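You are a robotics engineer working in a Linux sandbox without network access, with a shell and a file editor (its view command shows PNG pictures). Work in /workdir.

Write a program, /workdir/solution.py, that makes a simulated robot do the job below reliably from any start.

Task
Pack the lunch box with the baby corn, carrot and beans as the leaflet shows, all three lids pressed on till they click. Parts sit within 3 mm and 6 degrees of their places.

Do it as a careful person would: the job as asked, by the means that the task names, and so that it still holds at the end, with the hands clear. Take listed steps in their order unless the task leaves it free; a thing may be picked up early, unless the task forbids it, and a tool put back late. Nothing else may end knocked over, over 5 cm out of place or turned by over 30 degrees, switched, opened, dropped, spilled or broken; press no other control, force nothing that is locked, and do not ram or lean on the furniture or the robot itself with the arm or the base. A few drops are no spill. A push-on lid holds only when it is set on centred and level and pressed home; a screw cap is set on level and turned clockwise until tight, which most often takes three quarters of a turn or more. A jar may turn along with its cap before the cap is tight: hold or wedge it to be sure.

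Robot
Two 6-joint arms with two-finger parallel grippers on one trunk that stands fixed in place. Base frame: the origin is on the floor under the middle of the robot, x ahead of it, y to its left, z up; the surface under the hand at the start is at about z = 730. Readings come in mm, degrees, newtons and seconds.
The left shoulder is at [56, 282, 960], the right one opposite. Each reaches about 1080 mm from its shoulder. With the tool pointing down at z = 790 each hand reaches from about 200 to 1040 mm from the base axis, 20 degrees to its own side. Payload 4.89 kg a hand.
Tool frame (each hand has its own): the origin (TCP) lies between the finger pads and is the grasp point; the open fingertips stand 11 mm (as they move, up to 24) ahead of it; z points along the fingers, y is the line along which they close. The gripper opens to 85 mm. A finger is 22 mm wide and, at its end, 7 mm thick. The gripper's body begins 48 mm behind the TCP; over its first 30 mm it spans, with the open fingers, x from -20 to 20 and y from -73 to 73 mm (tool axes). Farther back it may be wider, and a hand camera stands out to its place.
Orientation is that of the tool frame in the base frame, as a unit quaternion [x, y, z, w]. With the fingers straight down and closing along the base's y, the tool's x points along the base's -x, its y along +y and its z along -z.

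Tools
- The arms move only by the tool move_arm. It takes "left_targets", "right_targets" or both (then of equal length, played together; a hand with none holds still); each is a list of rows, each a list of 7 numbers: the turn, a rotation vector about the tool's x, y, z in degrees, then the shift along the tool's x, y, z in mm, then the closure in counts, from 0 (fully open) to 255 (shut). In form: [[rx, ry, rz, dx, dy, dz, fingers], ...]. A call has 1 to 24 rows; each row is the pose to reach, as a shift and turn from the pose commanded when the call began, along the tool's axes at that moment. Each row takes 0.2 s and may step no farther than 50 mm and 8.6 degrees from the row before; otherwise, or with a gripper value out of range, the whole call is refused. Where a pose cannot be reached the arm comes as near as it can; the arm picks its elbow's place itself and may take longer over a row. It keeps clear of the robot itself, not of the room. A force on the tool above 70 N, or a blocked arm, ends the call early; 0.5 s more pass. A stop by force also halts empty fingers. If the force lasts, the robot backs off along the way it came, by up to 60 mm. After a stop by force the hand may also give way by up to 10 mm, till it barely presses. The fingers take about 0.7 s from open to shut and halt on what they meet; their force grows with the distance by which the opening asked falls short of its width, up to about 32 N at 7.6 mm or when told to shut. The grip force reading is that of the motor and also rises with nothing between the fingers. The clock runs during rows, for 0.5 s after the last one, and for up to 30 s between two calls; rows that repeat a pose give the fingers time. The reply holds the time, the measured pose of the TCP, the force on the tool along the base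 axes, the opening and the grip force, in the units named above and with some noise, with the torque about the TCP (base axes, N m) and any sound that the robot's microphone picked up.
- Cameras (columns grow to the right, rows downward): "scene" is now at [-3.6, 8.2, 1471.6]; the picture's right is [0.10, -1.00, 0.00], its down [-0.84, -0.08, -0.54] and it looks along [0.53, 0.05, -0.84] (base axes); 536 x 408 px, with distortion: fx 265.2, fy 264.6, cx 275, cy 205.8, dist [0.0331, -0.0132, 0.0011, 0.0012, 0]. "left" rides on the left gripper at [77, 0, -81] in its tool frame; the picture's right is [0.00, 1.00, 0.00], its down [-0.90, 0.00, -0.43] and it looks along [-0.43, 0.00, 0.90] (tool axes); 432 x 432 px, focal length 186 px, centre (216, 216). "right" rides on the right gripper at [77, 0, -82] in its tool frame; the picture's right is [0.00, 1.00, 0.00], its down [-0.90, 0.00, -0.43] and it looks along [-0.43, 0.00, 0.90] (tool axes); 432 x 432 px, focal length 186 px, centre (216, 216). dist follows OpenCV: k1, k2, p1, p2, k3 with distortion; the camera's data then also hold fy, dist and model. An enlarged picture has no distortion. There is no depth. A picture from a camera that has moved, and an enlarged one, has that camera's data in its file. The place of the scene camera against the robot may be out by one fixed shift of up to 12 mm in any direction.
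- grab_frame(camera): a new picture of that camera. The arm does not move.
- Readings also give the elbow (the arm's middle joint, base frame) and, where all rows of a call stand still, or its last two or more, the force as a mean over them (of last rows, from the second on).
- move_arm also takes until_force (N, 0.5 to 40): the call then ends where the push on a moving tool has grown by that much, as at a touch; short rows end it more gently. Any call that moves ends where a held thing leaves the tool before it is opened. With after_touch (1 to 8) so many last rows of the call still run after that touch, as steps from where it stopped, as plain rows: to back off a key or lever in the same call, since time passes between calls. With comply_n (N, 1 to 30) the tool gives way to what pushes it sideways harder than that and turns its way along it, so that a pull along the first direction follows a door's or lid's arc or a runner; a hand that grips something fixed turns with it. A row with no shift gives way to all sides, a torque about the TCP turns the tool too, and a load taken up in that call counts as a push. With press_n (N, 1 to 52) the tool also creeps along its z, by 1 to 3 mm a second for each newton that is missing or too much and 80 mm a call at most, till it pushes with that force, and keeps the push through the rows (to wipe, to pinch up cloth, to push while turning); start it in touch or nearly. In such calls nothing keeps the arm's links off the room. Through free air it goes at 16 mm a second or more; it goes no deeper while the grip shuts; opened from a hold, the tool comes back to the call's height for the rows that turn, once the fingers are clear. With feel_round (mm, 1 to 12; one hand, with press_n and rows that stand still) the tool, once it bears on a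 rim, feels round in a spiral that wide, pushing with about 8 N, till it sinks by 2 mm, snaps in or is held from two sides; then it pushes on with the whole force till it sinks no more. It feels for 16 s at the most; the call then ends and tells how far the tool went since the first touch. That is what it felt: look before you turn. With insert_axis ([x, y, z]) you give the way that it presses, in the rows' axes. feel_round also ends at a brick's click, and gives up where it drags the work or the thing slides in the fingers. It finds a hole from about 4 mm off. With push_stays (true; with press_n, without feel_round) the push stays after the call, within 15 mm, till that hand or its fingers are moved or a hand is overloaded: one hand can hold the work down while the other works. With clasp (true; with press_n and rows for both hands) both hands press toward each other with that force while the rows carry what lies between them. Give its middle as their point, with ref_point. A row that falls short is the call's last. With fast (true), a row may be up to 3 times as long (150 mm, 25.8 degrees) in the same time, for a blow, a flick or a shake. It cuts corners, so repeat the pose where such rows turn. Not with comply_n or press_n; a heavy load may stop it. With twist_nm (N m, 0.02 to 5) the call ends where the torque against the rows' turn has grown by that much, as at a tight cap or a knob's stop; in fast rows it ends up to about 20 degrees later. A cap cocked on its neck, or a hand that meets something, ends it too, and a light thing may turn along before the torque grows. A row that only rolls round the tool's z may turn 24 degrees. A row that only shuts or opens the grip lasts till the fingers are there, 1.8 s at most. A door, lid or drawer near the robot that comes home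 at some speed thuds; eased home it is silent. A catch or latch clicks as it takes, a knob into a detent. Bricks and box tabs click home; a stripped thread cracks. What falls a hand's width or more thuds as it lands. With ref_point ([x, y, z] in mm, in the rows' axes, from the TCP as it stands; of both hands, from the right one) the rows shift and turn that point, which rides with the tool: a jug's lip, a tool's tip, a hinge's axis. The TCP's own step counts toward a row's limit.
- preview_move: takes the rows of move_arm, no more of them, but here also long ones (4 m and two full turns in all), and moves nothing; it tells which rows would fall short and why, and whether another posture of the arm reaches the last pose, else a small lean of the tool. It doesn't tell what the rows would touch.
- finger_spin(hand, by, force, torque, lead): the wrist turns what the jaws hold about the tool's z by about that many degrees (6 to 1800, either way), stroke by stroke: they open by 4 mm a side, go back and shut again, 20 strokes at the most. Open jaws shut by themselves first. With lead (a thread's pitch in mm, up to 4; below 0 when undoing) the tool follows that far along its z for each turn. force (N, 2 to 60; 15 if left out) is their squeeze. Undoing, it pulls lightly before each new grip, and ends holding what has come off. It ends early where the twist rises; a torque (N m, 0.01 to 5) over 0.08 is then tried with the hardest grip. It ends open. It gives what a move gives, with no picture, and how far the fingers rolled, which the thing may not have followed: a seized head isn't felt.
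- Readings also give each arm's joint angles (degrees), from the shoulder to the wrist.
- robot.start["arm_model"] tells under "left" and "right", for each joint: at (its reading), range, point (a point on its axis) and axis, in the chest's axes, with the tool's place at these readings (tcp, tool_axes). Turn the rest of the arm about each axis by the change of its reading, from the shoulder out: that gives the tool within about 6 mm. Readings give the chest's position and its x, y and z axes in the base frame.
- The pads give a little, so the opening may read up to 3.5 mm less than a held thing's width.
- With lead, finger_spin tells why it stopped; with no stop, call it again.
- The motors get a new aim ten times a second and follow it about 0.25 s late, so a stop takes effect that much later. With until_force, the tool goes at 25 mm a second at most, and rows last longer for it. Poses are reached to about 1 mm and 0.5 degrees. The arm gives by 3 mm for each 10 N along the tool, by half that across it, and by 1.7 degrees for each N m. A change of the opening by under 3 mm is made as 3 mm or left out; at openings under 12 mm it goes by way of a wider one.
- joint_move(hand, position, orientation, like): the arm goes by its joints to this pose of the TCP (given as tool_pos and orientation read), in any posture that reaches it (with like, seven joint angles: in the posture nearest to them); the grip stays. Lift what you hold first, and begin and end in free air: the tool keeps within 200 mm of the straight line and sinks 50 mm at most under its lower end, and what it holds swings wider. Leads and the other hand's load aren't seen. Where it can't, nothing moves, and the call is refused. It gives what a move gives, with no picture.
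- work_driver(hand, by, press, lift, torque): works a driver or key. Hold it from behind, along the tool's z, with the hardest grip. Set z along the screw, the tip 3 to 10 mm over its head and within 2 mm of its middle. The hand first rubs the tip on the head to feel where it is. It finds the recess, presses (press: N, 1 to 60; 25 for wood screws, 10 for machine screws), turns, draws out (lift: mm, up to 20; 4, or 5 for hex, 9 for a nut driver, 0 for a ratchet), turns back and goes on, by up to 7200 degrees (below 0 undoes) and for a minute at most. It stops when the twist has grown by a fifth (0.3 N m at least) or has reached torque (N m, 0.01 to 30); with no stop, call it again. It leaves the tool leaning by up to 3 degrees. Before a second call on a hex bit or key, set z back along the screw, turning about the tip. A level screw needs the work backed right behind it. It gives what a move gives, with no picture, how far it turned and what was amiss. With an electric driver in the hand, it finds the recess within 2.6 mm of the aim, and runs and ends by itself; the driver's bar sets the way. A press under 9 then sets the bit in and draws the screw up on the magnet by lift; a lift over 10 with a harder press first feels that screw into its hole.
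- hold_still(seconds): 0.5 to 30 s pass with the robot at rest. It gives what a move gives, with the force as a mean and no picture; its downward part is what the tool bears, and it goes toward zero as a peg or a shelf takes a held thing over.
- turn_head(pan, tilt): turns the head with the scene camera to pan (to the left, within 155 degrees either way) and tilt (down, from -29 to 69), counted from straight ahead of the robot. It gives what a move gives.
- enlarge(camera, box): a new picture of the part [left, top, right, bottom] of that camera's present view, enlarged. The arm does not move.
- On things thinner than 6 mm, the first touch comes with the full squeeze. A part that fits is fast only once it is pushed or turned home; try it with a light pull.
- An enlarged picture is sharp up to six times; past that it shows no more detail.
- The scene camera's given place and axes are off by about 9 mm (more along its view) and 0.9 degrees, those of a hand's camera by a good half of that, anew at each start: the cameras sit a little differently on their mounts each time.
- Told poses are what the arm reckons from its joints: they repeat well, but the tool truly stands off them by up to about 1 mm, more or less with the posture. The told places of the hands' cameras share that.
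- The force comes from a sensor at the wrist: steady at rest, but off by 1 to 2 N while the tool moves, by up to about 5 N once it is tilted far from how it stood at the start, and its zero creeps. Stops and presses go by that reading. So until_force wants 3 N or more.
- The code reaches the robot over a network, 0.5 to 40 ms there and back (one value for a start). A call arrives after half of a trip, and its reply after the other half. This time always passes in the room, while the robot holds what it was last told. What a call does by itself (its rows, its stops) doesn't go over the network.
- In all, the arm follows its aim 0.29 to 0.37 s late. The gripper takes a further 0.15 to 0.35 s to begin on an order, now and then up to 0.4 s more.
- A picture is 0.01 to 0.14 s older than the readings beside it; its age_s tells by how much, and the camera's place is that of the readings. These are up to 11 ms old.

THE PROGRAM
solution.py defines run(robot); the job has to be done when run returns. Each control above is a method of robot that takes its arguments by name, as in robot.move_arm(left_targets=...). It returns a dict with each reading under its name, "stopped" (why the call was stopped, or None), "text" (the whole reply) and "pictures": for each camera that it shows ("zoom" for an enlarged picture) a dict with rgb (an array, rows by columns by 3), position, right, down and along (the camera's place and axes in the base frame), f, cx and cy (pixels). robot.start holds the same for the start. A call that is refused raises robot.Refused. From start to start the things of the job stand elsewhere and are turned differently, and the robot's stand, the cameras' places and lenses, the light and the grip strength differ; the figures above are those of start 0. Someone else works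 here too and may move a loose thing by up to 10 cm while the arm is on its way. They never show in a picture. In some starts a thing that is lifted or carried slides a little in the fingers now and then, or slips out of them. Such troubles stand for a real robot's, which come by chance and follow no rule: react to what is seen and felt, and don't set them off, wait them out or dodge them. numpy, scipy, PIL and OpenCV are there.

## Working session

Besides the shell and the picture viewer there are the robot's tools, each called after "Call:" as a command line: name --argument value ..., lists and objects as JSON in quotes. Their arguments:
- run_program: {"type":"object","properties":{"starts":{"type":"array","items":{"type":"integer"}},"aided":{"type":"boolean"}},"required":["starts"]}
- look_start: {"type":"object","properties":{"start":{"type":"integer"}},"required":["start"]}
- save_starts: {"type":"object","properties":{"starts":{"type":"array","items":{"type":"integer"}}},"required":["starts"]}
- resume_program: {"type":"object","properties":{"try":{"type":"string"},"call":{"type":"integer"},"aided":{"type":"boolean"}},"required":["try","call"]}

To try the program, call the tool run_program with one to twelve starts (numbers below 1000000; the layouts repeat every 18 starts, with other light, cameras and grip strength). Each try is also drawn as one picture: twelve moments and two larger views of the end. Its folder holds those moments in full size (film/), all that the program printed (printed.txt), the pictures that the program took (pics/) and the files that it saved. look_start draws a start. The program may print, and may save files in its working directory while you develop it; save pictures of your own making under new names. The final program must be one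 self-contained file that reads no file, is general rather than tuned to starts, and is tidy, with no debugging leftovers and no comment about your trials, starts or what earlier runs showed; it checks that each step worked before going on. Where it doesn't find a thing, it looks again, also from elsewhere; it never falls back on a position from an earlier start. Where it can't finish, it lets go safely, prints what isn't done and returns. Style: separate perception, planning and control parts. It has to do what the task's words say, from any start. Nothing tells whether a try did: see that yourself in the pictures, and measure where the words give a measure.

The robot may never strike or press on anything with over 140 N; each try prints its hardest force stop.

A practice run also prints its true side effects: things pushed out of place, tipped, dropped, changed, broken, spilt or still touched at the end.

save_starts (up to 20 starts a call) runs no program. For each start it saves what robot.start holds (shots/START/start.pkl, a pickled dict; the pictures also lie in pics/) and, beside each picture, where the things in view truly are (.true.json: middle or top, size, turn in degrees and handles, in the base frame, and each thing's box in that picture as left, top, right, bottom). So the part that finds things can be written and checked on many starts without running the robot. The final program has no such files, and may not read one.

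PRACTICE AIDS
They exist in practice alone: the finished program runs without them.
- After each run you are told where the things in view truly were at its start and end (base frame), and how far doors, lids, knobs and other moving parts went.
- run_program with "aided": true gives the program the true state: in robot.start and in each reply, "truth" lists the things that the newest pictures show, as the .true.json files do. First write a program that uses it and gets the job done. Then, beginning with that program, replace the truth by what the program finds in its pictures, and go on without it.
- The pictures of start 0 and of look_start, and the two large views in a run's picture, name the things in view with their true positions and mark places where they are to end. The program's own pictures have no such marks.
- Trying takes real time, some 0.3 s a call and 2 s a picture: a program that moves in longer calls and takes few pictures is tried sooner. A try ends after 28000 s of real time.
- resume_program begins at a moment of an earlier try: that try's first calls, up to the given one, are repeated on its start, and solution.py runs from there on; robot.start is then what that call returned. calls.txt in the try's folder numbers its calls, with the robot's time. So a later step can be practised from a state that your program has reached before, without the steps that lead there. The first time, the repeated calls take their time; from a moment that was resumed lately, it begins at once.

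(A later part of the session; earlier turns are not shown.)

View /workdir/tmp/a.png

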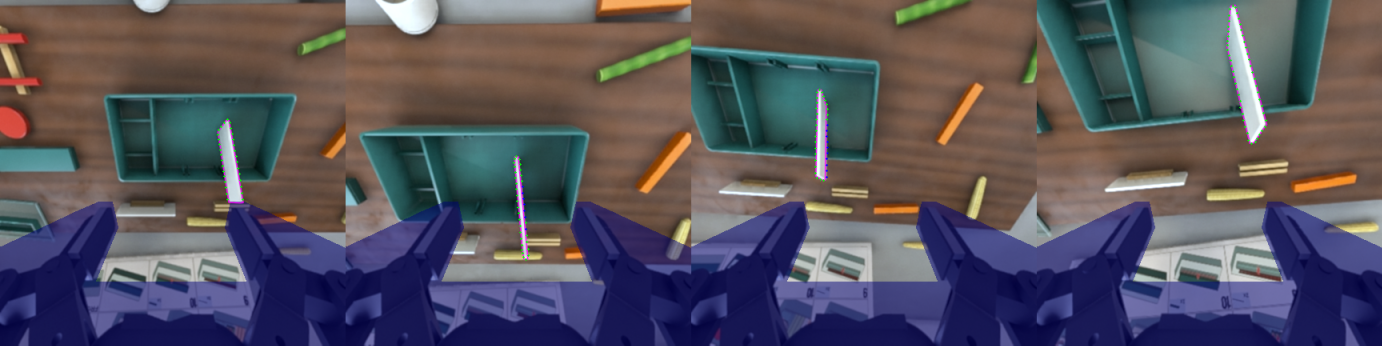

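```bash
cd /workdir && ls && ls src dev && wc -l src/* && cat build.sh && cat dev/exp_div.py && cat dev/logtail.py
```

```text
__pycache__
build.sh
dev
devlib.py
exp1.py
exp2.py
exp3.py
exp4.py
exp5.py
exp6.py
mont.py
pics
runs
sec.sh
shots
solution.py
src
start0
t1.py
t10.py
t2.py
t3.py
t4.py
t5.py
t6.py
t7.py
t8.py
t9.py
tmp
vis0.py
dev:
col.py
collect.py
cover.py
drops.py
e1.py
e10.py
e11.py
e12.py
e2.py
e3.py
e4.py
e45.py
e46.py
e47.py
e48.py
e49.py
e5.py
e50.py
e6.py
e7.py
e8.py
e9.py
ed.py
exp_div.py
exp_drag.py
exp_drop.py
exp_edge.py
exp_flat.py
exp_lid.py
exp_reach.py
exp_rel.py
exp_rel2.py
exp_rel3.py
exp_roll.py
exp_stress.py
final.py
fine.py
holds.py
land.py
lg.py
logtail.py
low.py
low2.py
miss.py
mock.py
p1.py
p10.py
p11.py
p12.py
p2.py
p3.py
p4.py
p5.py
p6.py
p7.py
p8.py
p9.py
q1.py
q2.py
reg.py
rel.py
resume_head.py
rolls.py
rows.py
rows2.py
s1.py
s2.py
s3.py
s4.py
s5.py
s6.py
s7.py
slips.py
sv.py
t1.py
t2.py
t3.py
t4.py
util.py
why.py

src:
00_head.py
05_parts.py
10_perception.py
20_planning.py
30_control.py
40_task.py
   80 src/00_head.py
  180 src/05_parts.py
  404 src/10_perception.py
  401 src/20_planning.py
  275 src/30_control.py
  539 src/40_task.py
 1879 total
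#!/bin/bash
# build.sh [dev tails...]
cd /workdir; cat src/*.py "$@" > solution.py && python -m py_compile solution.py && wc -l solution.py

# ===== experiment: mishaps with the dividers, then the corn =====
_E={'n':0}
SEED=0; _ALL=list(LEAFLET); del LEAFLET[5:]
_survey=Scout.survey
def _sv(s):
    _E['rng']=np.random.default_rng(int(s.robot.start['pictures']['left']['rgb'].sum())+SEED); _E['rng'].random()
    keep=list(LEAFLET); LEAFLET[:]=_ALL; _survey(s); LEAFLET[:]=keep
Scout.survey=_sv
_fetch=Packer.fetch
def _ft(s,place):
    _fetch(s,place); arm=s.arms.active; rng=_E['rng']
    if place.kind is DIVIDER and place not in _E:
        _E[place]=1
        if rng.random()<.15:
            a=rng.choice([-30,-15,-6,6,15,30]); _print('TURN',a); h=arm.held; arm.let_go(8); piv=arm.aim@frame(z=-14)
            arm.move(raised(piv@frame(pitch=a)@inverse(piv)@arm.aim,4)); arm.grip(0); arm.take(h); arm.move(arm.aloft(arm.aim)); arm.move(levelled(arm.aim))
        else:
            t=rng.uniform(.1,.9); a=coords(arm.aloft(arm.aim)); b=coords(s.goal(arm,place,arm.held.pose)[0]); b[2]=a[2]; b[3]=a[3]+wrapped(b[3]-a[3]); c=a+(b-a)*t; c[5]=rng.choice([-14,14])
            _print('DROP',round(t,2)); arm.travel(frame(*c)); h=arm.held; arm.let_go(10); arm.grip(0); arm.held=h; raise Setback('dropped')
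Packer.fetch=_ft


# ===== development logging =====
import sys as _sys, pickle as _pickle, traceback as _tb, time as _time
_L=open('log.txt','w'); _VIEWS=[]; _FITS=[]; _S={'call':0,'clock':0,'truth':None,'pic':None}
_N={'baby corn':'baby corn cob','carrot':'carrot baton','bean':'trimmed bean','chopstick':'short chopstick','box lid':'lunch box lid','box':'lunch box'}
def _r(a,n=1): return np.round(np.asarray(a,float),n).tolist()
def _log(*a): _L.write(f"[{_S['call']} {_S['clock']:.0f}s] "+' '.join(map(str,a))+'\n'); _L.flush()
def _who(d=2):
    f=_sys._getframe(d); o=[]
    while f and f.f_code.co_name not in('run','fill','pack'):
        if not f.f_code.co_name.startswith(('<','_')) and f.f_code.co_name!='play': o.append(f.f_code.co_name)
        f=f.f_back
    return '/'.join(o[::-1])
_print=print
def print(*a): _log('PRINT',*a); _print(_S['call'],*[re.sub(r'Trying again: |stopped in | hand|; the comm.*','',str(x))[:90] for x in a])
class _Proxy:
    def __init__(s,r): s._r=r; s.start=r.start; s.Refused=r.Refused
    def __getattr__(s,n):
        def _f(**k):
            _S['call']+=1; r=getattr(s._r,n)(**k); _S['clock']=r.get('clock',_S['clock'])
            if r.get('pictures'): _S['truth']=r.get('truth'); _S['pic']=list(r['pictures'].values())[0]
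            if n=='move_arm':
                h='left' if 'left_targets' in k else 'right'; ex=[x[:150] for x in r['text'].split('\n') if x.startswith('heard') or 'reach' in x]
                T=frame(*r[h+'_tool_pos']); T[:3,:3]=Rotation.from_quat(r[h+'_orientation']).as_matrix()
                _log('  ',h[0],_who(),len(k[h+'_targets']),_r(coords(T@UPRIGHT)),'F',r[h+'_ft_force'],'T',r[h+'_torque'],'w',r[h+'_gripper_width'],r[h+'_gripper_force'],(r['stopped'] or '')[:75],*ex)
            elif n=='preview_move' and 'every row is in' not in r['text']: _log('   preview',r['text'][:150].replace('\n',' '))
            return r
        return _f
_view=Arm.view
def _v(s,points=None):
    v=_view(s,points); v.id=len(_VIEWS); v.truth=_S['truth']; p=dict(_S['pic']); p['rgb']=cv2.imencode('.png',p['rgb'],[cv2.IMWRITE_PNG_COMPRESSION,1])[1]
    _VIEWS.append(dict(pic=p,carrier=v.carrier,mount=s.mount,told=s.told_mount,gains=s.gains,width=s.width,truth=v.truth,who=_who(),call=_S['call'],side=s.side,held=s.held and (s.held.kind.name,s.held.pose))); return v
Arm.view=_v
def _wrap(name):
    f=globals()[name]
    def _g(kind,guess,views,*a,**k):
        p,q=f(kind,guess,views,*a,**k); w=_who()
        if 'recognise' in w or 'identify' in w or ('find_row' in w and len(a)>1) or not hasattr(views[0],'id'): return p,q
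        T=[t for t in views[-1].truth or [] if t['name']==_N.get(kind.name,kind.name)]; t=min(T,key=lambda t:np.linalg.norm(p[:3,3]-t['centre'])) if T else None
        _FITS.append(dict(f=name,kind=kind.name+'_flat'*(kind is FLAT_DIVIDER),guess=guess,views=[v.id for v in views],hidden=[np.packbits(v.hidden) for v in views],args=a,kw=k,pose=p,q=q,who=w,truth=t,call=_S['call']))
        if ('sightings' not in w or q>.55) and 'find_row' not in w: _log(name,f'#{len(_FITS)-1}',w,kind.name,_r(coords(p)),'d',_r(coords(inverse(guess)@p)),'q',round(float(q),2),*(['ERR',_r(p[:3,3]-t['centre']),t['yaw'],t['tilt']] if t else []))
        return p,q
    globals()[name]=_g
_wrap('fit'); _wrap('recognise'); _wrap('identify')
_cal=calibrate
def calibrate(views,mount,box):
    m,b,q=_cal(views,mount,box); _log('CAL',_r(coords(inverse(mount)@m),2),_r(coords(b),2),round(q,2)); return m,b,q
_settle=Arm.settle
def _st(s,goal,*a):
    c=_S['call']; m=coords(inverse(goal)@s.pose); _settle(s,goal,*a); _log('SETTLE',_S['call']-c,_r(m,2),_r(coords(inverse(goal)@s.pose),2))
Arm.settle=_st
_note=Scout.note
def _nt(s,kind,found):
    _note(s,kind,found); _log('NOTE',kind.name,[_r(coords(t.pose)[:4],0) for t in s.layout.lying(kind)],'of',[(_r(t.pose[:2,3],0),round(float(t.quality),2)) for t in sorted(found,key=lambda f:-f.quality)])
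Scout.note=_nt
_cg=Packer.choose_grasp
def _c(s,arm,thing,place):
    g=_cg(s,arm,thing,place); _log('GRASP',thing.kind.name,_r(coords(thing.pose)),'hold',_r(coords(hold_of(thing,g.hand))),g.opening,round(g.cost,1)); return g
Packer.choose_grasp=_c
_fill=Packer.fill
def _fl(s,place):
    _log('=====',place.kind.name,_r(coords(place.pose)[:4])); r=_fill(s,place)
    _log('PLACED',place.kind.name,place in s.layout.packed and _r(coords(s.layout.error(place))))
Packer.fill=_fl
_pn=plan_nudge
def plan_nudge(kind,layout,fussy):
    k=_pn(kind,layout,fussy); T=[t for t in _S['truth'] or [] if t['name']==_N.get(kind.name) and apart(frame(*t['centre']),layout.middle(kind))<40]
    _log('ROW',kind.name,f'v{len(_VIEWS)-1}',[_r(coords(layout.error(p))[[0,1,3]]) for p in layout.filled(kind)],'true',[(_r(apply(inverse(layout.middle(kind)),t['centre'])),t['yaw'],t['tilt']) for t in T],*([('ROLL' if k.bears else 'PUSH'),k.opening,_r(coords(k.start)),_r(coords(k.end))] if k else [])); return k
_pr=plan_release
def plan_release(hand,*a):
    p=_pr(hand,*a); _log('RELEASE',_r([*(p[:3,3]-hand[:3,3]),coords(p)[4]])); return p
_run=run
def run(robot):
    try: _run(_Proxy(robot))
    except Exception: _log(_tb.format_exc()); _print(_tb.format_exc()[-400:])
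    finally: _pickle.dump(dict(views=_VIEWS,fits=_FITS),open('log.pkl','wb')); _log('END cpu',_time.process_time())
```

```bash
cd /workdir && cat src/40_task*
```

```text
# -------------------------------------------------------------------------------------- task

LOOKOUTS = [(30, 250, 1070), (200, 140, 1040), (-20, 330, 1040), (0, 60, 1040), (200, 330, 1040)]
HAND_OVER_Z = 850.0
MOST_SETBACKS = 14
MOST_SLIDE = 6.0        # a part may have slid down in the fingers by this much unseen


class Scout:
    """Takes the cameras to where they see things, and keeps the layout up to date."""

    def __init__(self, robot, arms):
        self.robot, self.arms = robot, arms
        self.layout = Layout()
        self.searches = 0

    def sight_box(self):
        """The box's rough pose as the head sees it, turning if it has to."""
        for pan in (None, 0, 25, -25):
            if pan is not None:
                self.arms.active.park()
                self.robot.turn_head(pan=pan, tilt=52)
            picture = self.robot.grab_frame(camera="scene")["pictures"]["scene"]
            view = View(picture, camera_pose(picture), frame(), rough_balance(picture))
            for box in detect_broad([view], BOX, frame(600, 0, BOX.resting_z), 450):
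                return at_height(box, BOX.resting_z)
        raise Setback("the lunch box is not to be seen")

    def calibrate_camera(self, arm):
        """Finds the colour cast and the true mount of a hand's camera by looking at the box."""
        stations = [(-35, 85, 990, 0), (-35, -85, 990, 0), (0, -77, 880, 90),
                    (-40, 0, 870, 0), (0, 77, 880, -90), (35, 0, 990, -170)]
        for _ in range(3):
            box, views = self.layout.box, []
            for x, y, z, yaw in stations:
                camera = frame(box[0, 3] + x, box[1, 3] + y * arm.sign, z, yaw * arm.sign)
                arm.travel(camera @ frame(-CAMERA_SPOT[0]), width=FULL_OPENING)
                if not views:
                    wide = arm.view()
                    box = at_height(next(iter(detect_broad([wide], BOX, box, 150)), box), BOX.resting_z)
                    arm.gains = arm.gains * white_balance([wide], box)
                views.append(arm.view(surroundings(BOX, box)))
            mount, box, quality = calibrate(views, arm.told_mount, box)
            if quality > GOOD_FIT:
                arm.mount, self.layout.box = mount, face_box(views, box)
                return
            self.arms.active.park()
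            self.layout.box = self.sight_box()
        raise Setback(f"the {arm.side} camera could not be calibrated")

    def overlook(self, arm):
        """Two views, from high above, of this arm's half of the table; each search stands elsewhere."""
        x, y, z = LOOKOUTS[self.searches % len(LOOKOUTS)]
        station = frame(self.layout.box[0, 3] + x, self.layout.box[1, 3] + y * arm.sign, z)
        self.arms.use(arm).travel(station, width=FULL_OPENING)
        views = [arm.view(apply(at_height(station, BOARD_Z) @ frame(0, side * 110), slab(440, 340, 0, 0)))
                 for side in (1, -1)]
        for view in views:
            view.hide(surroundings(BOX, self.layout.box, 0))
        return views

    def sightings(self, arm, views, kind):
        """Things like this kind in these views, each with how well an enlarged picture fits it."""
        found, spread = [], (20, 20, 0, *kind.spread[1:])
        for view in views:
            around = frame(self.layout.box[0, 3] + 40, view.camera[1, 3], kind.resting_z)
            for rough in detect(view, kind, around, 330, 6):
                if all(apart(rough, thing.pose) > 15 for thing in found):
                    pose, quality = recognise(kind, rough, [view], spread)
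                    if quality > GOOD_FIT:
                        closer = arm.view(surroundings(kind, pose))
                        found.append(Thing(kind, *identify(kind, levelled(pose), [closer], spread)))
        return found

    def note(self, kind, sightings):
        """Keeps the best of these and the earlier sightings as the loose things of this kind."""
        layout = self.layout
        things = layout.lying(kind)
        things += [Thing(thing.kind, thing.pose, thing.quality - 0.3 * layout.taken(thing))
                   for thing in sightings if layout.beyond_board(thing.pose[:3, 3]) < 150]
        layout.loose = [thing for thing in layout.loose if thing not in things]
        for thing in sorted(things, key=lambda thing: -thing.quality):
            others = layout.lying(kind)
            if (thing.quality > FAIR_FIT and len(others) < layout.wanted(kind)
                    and all(apart(thing.pose, other.pose) > 15 for other in others)):
                layout.loose.append(thing)

    def survey(self):
        """Calibrates both cameras, and finds the board and all that is laid out."""
        layout, views = self.layout, []
        layout.box = self.sight_box()
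        sightings = {place.kind: [] for place in LEAFLET}
        for arm in (self.arms.right, self.arms.left):
            self.calibrate_camera(self.arms.use(arm))
            views += self.overlook(arm)
            for kind, found in sightings.items():
                found += self.sightings(arm, views[-2:], kind)
        boards = detect_broad(views, BOARD, at_height(layout.box, (TABLE_Z + BOARD_Z) / 2), 200)
        if not boards:
            raise Setback("the board is not to be seen")
        layout.board = boards[0]
        for kind, found in sightings.items():
            self.note(kind, found)
            if len(layout.lying(kind)) < layout.wanted(kind):
                self.search(kind)
            layout.holders += [(at_height(levelled(thing.pose), kind.resting_z), kind.holder)
                               for thing in layout.lying(kind) if kind.holder]

    def search(self, kind):
        self.searches += 1
        for arm in (self.arms.active, self.arms.idle):
            views = self.overlook(arm)
            self.note(kind, [thing for posture in kind.postures
                             for thing in self.sightings(arm, views, posture)])

    def choose(self, kind):
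        """The loose thing of this kind to take next.

        Looks from elsewhere till one is plain to see; if none is, it is to be looked for in the box.
        """
        for _ in LOOKOUTS:
            if not any(thing.quality > SURE_FIT for thing in self.layout.lying(kind)):
                self.search(kind)
        if not self.layout.lying(kind):
            self.layout.loose.append(Thing(kind, at_height(self.layout.box, kind.resting_z), 0.0))
        thing = min(self.layout.lying(kind),
                    key=lambda thing: (not self.layout.in_the_way(thing), thing.tries, -thing.quality))
        thing.tries += 1
        return thing

    def arm_for(self, thing):
        """The arm on that side, or near the middle the one at work; else the one that can reach."""
        side = thing.pose[1, 3] - self.layout.box[1, 3] / 2 + 60 * self.arms.active.sign
        arm = self.arms.use(self.arms.left if side > 0 else self.arms.right)
        hand = self.above(arm, thing)
        if arm.can_reach(hand, at_height(hand, thing.pose[2, 3] + 15)):
            return arm
        return self.arms.use(self.arms.idle, far=True)

    def above(self, arm, thing):
        """The pose from which a hand looks down on a thing that it is about to take."""
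        centre = at_height(levelled(thing.pose), max(CRUISE_Z, thing.pose[2, 3] + 85))
        hands = [centre @ frame(yaw=yaw) for yaw in range(0, 360, 20 if thing.kind.round else 180)]
        return min(hands, key=lambda hand: arm.strain(hand)
                   + max(self.layout.beyond_board(apply(hand, CAMERA_SPOT)), 0) / 100)

    def sight(self, arm, thing):
        """Looks for a loose thing at and round its place; gives the view that shows it, if any."""
        def unclaimed(pose):
            return all(apart(pose, other.pose) > np.clip(apart(pose, thing.pose), 4, 15)
                       for other in self.layout.things(but=thing) if other.kind in thing.kind.postures)

        def matches(kind):
            last = raised(levelled(thing.pose), (kind.size[2] - thing.kind.size[2]) / 2)
            roughs = sorted(detect(wide, kind, last, 130, 4), key=lambda rough: apart(rough, last))
            for rough in filter(unclaimed, roughs + [last]):
                view = arm.view(surroundings(kind, rough))
                pose, quality = identify(kind, rough, [view])
                if quality > (GOOD_FIT if kind is thing.kind else SURE_FIT) and unclaimed(pose):
                    yield quality - apart(pose, last) / 300, kind, pose, view

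        wide = arm.view()
        found = [match for kind in thing.kind.postures for match in islice(matches(kind), 1)]
        if not found:
            return None
        _, thing.kind, thing.pose, view = max(found, key=lambda match: match[0])
        return view

    def inspect(self, thing):
        """Measures a loose thing from two places; gives the arm that is over it then."""
        layout, arm, earlier = self.layout, self.arm_for(thing), None
        for x, y, z in [(30, 70, 45), (0, 0, 0), (40, -50, 45), (80, 20, 10), (0, 50, 20)]:
            kind, hand = thing.kind, self.above(arm, thing)
            hand = hand @ frame(x, np.copysign(1, (inverse(hand) @ layout.board)[1, 3]) * y, z)
            if not arm.can_reach(hand):
                continue
            arm.travel(hand, width=FULL_OPENING)
            if earlier:
                views = [earlier, arm.view(surroundings(kind, thing.pose))]
                pose, quality = best_fit([fit(kind, thing.pose, views),
                                          recognise(kind, levelled(thing.pose), views)])
                if quality > GOOD_FIT:
                    thing.pose, thing.quality = rested(kind, pose), quality
                    return arm
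            earlier = self.sight(arm, thing) or earlier
        if thing.kind in DIVIDER.postures and self.find_fallen(arm, thing):
            return arm
        layout.loose.remove(thing)
        raise Setback(f"the {thing.kind.name} is not where it was")

    def find_fallen(self, arm, divider):
        """Looks into the box from its four corners; tells whether the divider has fallen there."""
        box, obstacles, views = self.layout.box, self.layout.obstacles(but=divider), []
        for x, y in [(-45, 85), (45, 85), (45, -65), (-45, -65)]:
            arm.travel(frame(*apply(box, (x, y, 120))) @ frame(-CAMERA_SPOT[0]), width=FULL_OPENING)
            views.append(arm.view(surroundings(BOX, raised(box, 20), 25)))
        roughs = detect_fallen(views, box, lambda points: obstacles.distances(points) > 0)
        pose, quality = best_fit(fit(FLAT_DIVIDER, rough, views, (10, 10, 10, 15, 15, 15)) for rough in roughs)
        if quality > FAIR_FIT:
            divider.kind, divider.pose = posture_of(pose)
        return quality > FAIR_FIT

    def check_hold(self, arm):
        """Measures how the held thing sits, by the simplest slide that fits."""
        held, kind = arm.held, arm.held.kind
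        view = arm.view(surroundings(kind, arm.pose @ held.pose))
        slides = [(0.4, 0, 0), (3, 0, 0) if kind.food else (0, 5, 0), (8, 5, 12)]
        spreads = [(along, 0.5, down, 0.5 * (not kind.round), pitch, 0) for along, down, pitch in slides]
        poses, qualities = zip(*(fit(kind, view.carrier @ held.pose, [view], spread) for spread in spreads))
        credit = (1, 0.95, 0.42) if kind.food else (1, 0.83, 0.72)
        held.pose = inverse(view.carrier) @ poses[np.multiply(qualities, credit).argmax()]
        held.quality = max(qualities)

    def measure(self, kind, pose):
        """Where a level thing stands that is expected at this pose, or None if it is not there."""
        arm = self.arms.active
        view = arm.view(surroundings(kind, pose))
        if arm.held:
            view.hide(surroundings(arm.held.kind, view.carrier @ arm.held.pose, 2))
        spread = (10, 10, 0, 0 if kind.round else 5, 0, 0)
        pose, quality = best_fit([fit(kind, pose, [view], spread),
                                  fit(kind, pose, [view], spread, (1.5, 1.2, 1.2))])
        return pose if quality > FAIR_FIT else None

    def find_box(self):
        """Looks for the box from high up, with a hand that is free."""
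        layout, worker = self.layout, self.arms.active
        arm = self.arms.use(self.arms.idle if worker.held else worker)
        try:
            for side in (0, 1, -1):
                station = frame(layout.box[0, 3] + 50, layout.box[1, 3] + 70 * side, 1020)
                arm.travel(station, width=FULL_OPENING)
                for box in detect_broad([arm.view()], layout.shell, layout.box, 130):
                    box = at_height(box, BOX.resting_z)
                    layout.box = box if box[:3, 0] @ layout.box[:3, 0] > 0 else box @ HALF_TURN
                    return
        finally:
            self.arms.use(worker)

    def check_base(self, place):
        """Measures where the box stands now, or the part in it that takes this one."""
        layout = self.layout
        base = layout.part_at(place.base) if place.base else Thing(layout.shell, layout.box)
        pose = self.measure(base.kind, base.pose)
        if pose is None:
            self.find_box()
            raise Setback(f"the {base.kind.name} is not where it was")
        if place.base is POT_PLACE:
            layout.pack(place.base, pose)
        else:
            layout.box = pose @ inverse(base.pose) @ layout.box

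    def look_down_on(self, kind, target):
        """Takes the camera to one place above a target after another."""
        arm = self.arms.active
        above = arm.handiest(at_height(target, max(CRUISE_Z, target[2, 3] + 0.7 * kind.size[0])))
        for shift in [(50, 0, 0), (70, 20, 10), (40, -20, 10)]:
            arm.travel(above @ frame(*shift), width=FULL_OPENING)
            yield arm

    def check_part(self, place):
        """Makes sure that a part that was guided in sits at its place."""
        layout, kind = self.layout, place.kind
        for _ in self.look_down_on(kind, layout.target(place)):
            if not place.base:
                self.check_base(place)
            pose = self.measure(kind, layout.target(place))
            if pose is not None:
                layout.pack(place, pose)
                if misfit(layout.error(place)) < 1 + place.clicks:
                    return
        layout.unpack(place)
        raise Setback(f"the {kind.name} is not at its place")

    def check_row(self, kind):
        """Measures how the pieces of a row lie, and makes sure that all are there."""
        layout = self.layout
        places, views = layout.filled(kind), []
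        for arm in self.look_down_on(kind, layout.middle(kind)):
            self.check_base(places[0])
            middle = layout.middle(kind)
            views.append(arm.view(surroundings(kind, middle, 2 * kind.girth)))
            poses = find_row(views, kind, middle)[:len(places)]
            if len(poses) == len(places):
                break
        layout.packed = allot(kind, poses, layout).packed
        layout.loose += [Thing(kind, middle) for _ in places[len(poses):]]
        if len(poses) < len(places):
            raise Setback(f"a {kind.name} does not lie in its row")


class Packer:
    """Works through the leaflet."""

    def __init__(self, robot):
        self.arms = Arms(robot)
        self.scout = Scout(robot, self.arms)
        self.layout = self.scout.layout
        self.checked = set()
        self.reviewed = False

    def left_to_do(self):
        self.checked &= set(self.layout.packed)
        return [place for place in LEAFLET if place not in self.checked]

    def goal(self, arm, place, hold):
        """The best pose of the hand that has a thing, held like this, at its place, and its cost."""
        hands = [self.layout.target(place) @ frame(yaw=yaw) @ inverse(hold)
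                 for yaw in np.arange(0, 360, place.kind.period)]
        costs = [arm.strain(hand) + apart(hand @ frame(*CAMERA_SPOT), self.layout.box) / 100
                 for hand in hands]
        return hands[np.argmin(costs)], min(costs)

    def choose_grasp(self, arm, thing, place):
        def cost(grasp):
            goal, effort = self.goal(arm, place, hold_of(thing, grasp.hand))
            swing = abs(arm.wrist_turn(goal) - arm.wrist_turn(grasp.hand))
            failures = sum(apart(grasp.hand, tried.hand) < 4 for tried in thing.grasps)
            return grasp.cost + arm.strain(grasp.hand) + min(effort, 20) + swing / 400 + 2 * failures

        grasps = plan_grasps(thing, self.layout, self.layout.obstacles(but=thing))
        for grasp in sorted(grasps, key=cost)[:60]:
            if cost(grasp) < np.inf and arm.can_reach(raised(grasp.hand, 70), grasp.hand):
                return grasp
        stroke = plan_shove(thing, self.layout)
        if stroke:
            arm.sweep(stroke)
            thing.pose = stroke.end @ inverse(stroke.start) @ thing.pose
        raise Setback(f"the fingers could not get at the {thing.kind.name}")

    def fetch(self, place):
        """Takes hold of a part for this place, unless it lies in its row already."""
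        thing = self.scout.choose(place.kind)
        arm = self.scout.inspect(thing)
        if not place.entry and self.layout.in_its_row(thing):
            self.layout.loose.remove(thing)
            self.layout.pack(place, thing.pose)
            return
        grasp = self.choose_grasp(arm, thing, place)
        thing.grasps += (grasp,)
        arm.travel(raised(grasp.hand, 28), width=grasp.opening)
        if arm.probe(28, step=4, force=5) > 2:
            raise Setback(f"the fingers met something on the way to the {thing.kind.name}")
        if thing.kind.thin:
            arm.probe(7, step=1)
        arm.grip(grasp.girth - (4.5 if thing.kind.food else 12))
        slack = 3.7 if thing.kind.food else 1.5 + 0.15 * min(grasp.girth, 20)
        if abs(arm.width - grasp.girth) > slack:
            arm.grip(grasp.opening)
            raise Setback(f"the fingers missed the {thing.kind.name}")
        self.layout.loose.remove(thing)
        arm.take(Thing(thing.kind, hold_of(thing, arm.pose)))

    def lay_aside(self, arm):
        """Lays the held thing on a free part of the board."""
        held = arm.held
        carried = Thing(held.kind, arm.aim @ held.pose, held.quality)
        for spot in islice(free_spots(carried, self.layout), 20):
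            hand = levelled(spot @ inverse(levelled(held.pose)))
            lowest = surroundings(held.kind, hand @ held.pose, 0)[:, 2].min()
            hand = raised(hand, BOARD_Z - min(lowest, hand[2, 3] - fingertip(arm.width) - 2))
            tip_in_reach = not held.kind.taper or abs(arm.wrist_turn(spot)) < 125
            if tip_in_reach and arm.strain(hand) < np.inf and arm.can_reach(arm.aloft(hand), hand):
                arm.travel(arm.aloft(hand))
                arm.probe(arm.aim[2, 3] - hand[2, 3] + 0.5, step=2.5)
                self.layout.loose.append(Thing(held.kind, spot))
                arm.let_go(10)
                return
        raise Setback(f"there is no room to lay the {held.kind.name} down")

    def seat(self, arm, place, goal):
        """Guides the held part down into its place, rubbing it about if it stops short."""
        hover = raised(goal, place.entry + MOST_SLIDE + 1)
        arm.move(at_height(goal, arm.aim[2, 3]))
        if arm.probe(arm.aim[2, 3] - hover[2, 3], step=4, force=5) > 2:
            arm.held.quality = 0.0
            raise Setback(f"the {place.kind.name} hangs askew in the fingers")
        arm.settle(hover)
        for radius in (0, 0, 1.0, 1.6, 2.2):
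            if radius:
                arm.rub(radius)
            arm.probe(arm.aim[2, 3] - goal[2, 3] + 1)
            if arm.pose[2, 3] - goal[2, 3] < 2.6 + MOST_SLIDE * (radius > 0):
                return
        raise Setback(f"the {place.kind.name} does not go in")

    def lower(self, arm, place, goal):
        """Takes the held piece as far down toward its place in a row as the fingers can go."""
        girth = arm.width
        release = plan_release(goal, girth, place, self.layout)
        hover = raised(release, 48 if place.kind.food else 12)
        arm.move(at_height(release, max(arm.aim[2, 3], hover[2, 3])), hover)
        arm.settle(hover)
        short = arm.probe(arm.aim[2, 3] - release[2, 3], step=3)
        if short > BEARING + 1:
            if place.kind.food:
                arm.held.pose = drooped(arm.held, (short - 1.3) / release[2, 2])
            raise Setback(f"the {place.kind.name} touched down too early")
        if arm.width < girth - 0.45:
            raise Setback(f"the {place.kind.name} has slid in the fingers")

    def put(self, arm, place):
        arm.held.tries += 1
        if arm.held.tries > 2:
            arm.held.quality = 0.0
        if well_held(arm.held) and arm.held.kind is FLAT_DIVIDER:
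            self.arms.hand_over(frame(self.layout.box[0, 3] + 60, 0, HAND_OVER_Z))
            arm = self.arms.active
        if well_held(arm.held):
            back, aside, up = place.vantage
            hand = levelled(self.goal(arm, place, arm.held.pose)[0])
            sideways = frame(*self.layout.target(place)[:3, 1] * aside)
            arm.travel(arm.aloft(sideways @ hand @ frame(back, 0, up)))
            self.scout.check_hold(arm)
        if not well_held(arm.held):
            self.lay_aside(arm)
            raise Setback(f"the {place.kind.name} has to be taken afresh")
        self.scout.check_base(place)
        goal = self.goal(arm, place, arm.held.pose)[0]
        if place.entry:
            self.seat(arm, place, goal)
        else:
            self.lower(arm, place, goal)
        self.layout.pack(place, self.layout.target(place))
        arm.let_go()

    def tidy(self, kind):
        """Nudges the pieces of a row till they lie at their places."""
        for nudges in range(12):
            self.scout.check_row(kind)
            more_to_come = kind.food and self.layout.wanted(kind)
            stroke = plan_nudge(kind, self.layout, fussy=nudges < 4 and more_to_come)
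            if not stroke:
                return
            self.arms.active.sweep(stroke)
        self.scout.check_row(kind)

    def press_home(self, place):
        """Presses a lid, in its middle and then toward its ends, till it clicks."""
        arm, kind = self.arms.active, place.kind
        _, _, height, length, width = kind.blocks[0]
        opening = 0.42 * width
        for along in (0, 0) if kind.round else (0, 0.3, -0.3):
            if arm.clicks:
                return
            top = self.layout.part_at(place).pose @ frame(along * length, 0, height)
            arm.travel(arm.handiest(raised(top, fingertip(opening) + 18)), width=opening)
            if arm.probe(20, step=2) > 6.5:
                break
            arm.press()
        if not arm.clicks:
            self.layout.unpack(place)
            raise Setback(f"the {kind.name} did not click")

    def check(self, place):
        if place.entry:
            self.scout.check_part(place)
        else:
            self.tidy(place.kind)

    def review(self):
        """Goes over all that is in the box once more before it is shut."""
        for place in list(self.layout.packed):
            first_of_kind = place is self.layout.filled(place.kind)[0]
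            if place is not POT_PLACE and (place.entry or first_of_kind):
                self.check(place)
        self.reviewed = True

    def fill(self, place):
        if place not in self.layout.packed and not self.arms.active.held:
            if place is LID_PLACE and not self.reviewed:
                self.review()
            self.fetch(place)
        if self.arms.active.held:
            self.arms.active.clicks = 0
            self.put(self.arms.active, place)
        self.check(place)
        if place.clicks:
            self.press_home(place)
        self.checked.add(place)

    def recover(self):
        """Lifts the hand clear after a setback, and notes it if the load is gone."""
        arm = self.arms.active
        arm.play([arm.aim] * 3)
        if arm.load_gone:
            kind, pose = arm.held.kind, levelled(arm.pose @ arm.held.pose)
            self.layout.loose.append(Thing(kind, at_height(pose, BOARD_Z + kind.size[2] / 2)))
            arm.held = None
        arm.move(arm.aloft(arm.aim))

    def pack(self):
        self.scout.survey()
        setbacks, upset = Counter(), False
        while self.left_to_do():
            place = self.left_to_do()[0]
            try:
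                if upset:
                    self.recover()
                upset = False
                self.fill(place)
            except Setback as setback:
                setbacks[place] += 1
                upset = True
                if setbacks[place] > MOST_SETBACKS:
                    raise
                print(f"Trying again: {setback}")

    def empty_hand(self):
        if self.arms.active.held:
            self.lay_aside(self.arms.active)

    def withdraw(self):
        """Lays down what is still held and takes the hand out of the way."""
        for step in (self.recover, self.empty_hand, self.arms.active.park):
            try:
                step()
            except (Setback, self.scout.robot.Refused) as trouble:
                print(f"While withdrawing: {trouble}")

    def report(self):
        undone = [place.kind.name for place in self.left_to_do()]
        undone += [f"{place.kind.name} (lies off its place)" for place in self.checked
                   if not place.clicks and misfit(self.layout.error(place)) > 1]
        if undone:
            print("Not done: " + ", ".join(undone))
        else:
            print("The lunch box is packed and all three lids clicked.")


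def run(robot):
    packer = Packer(robot)
    try:
        packer.pack()
    except (Setback, robot.Refused) as trouble:
        print(f"Giving up: {trouble}")
    packer.withdraw()
    packer.report()
```

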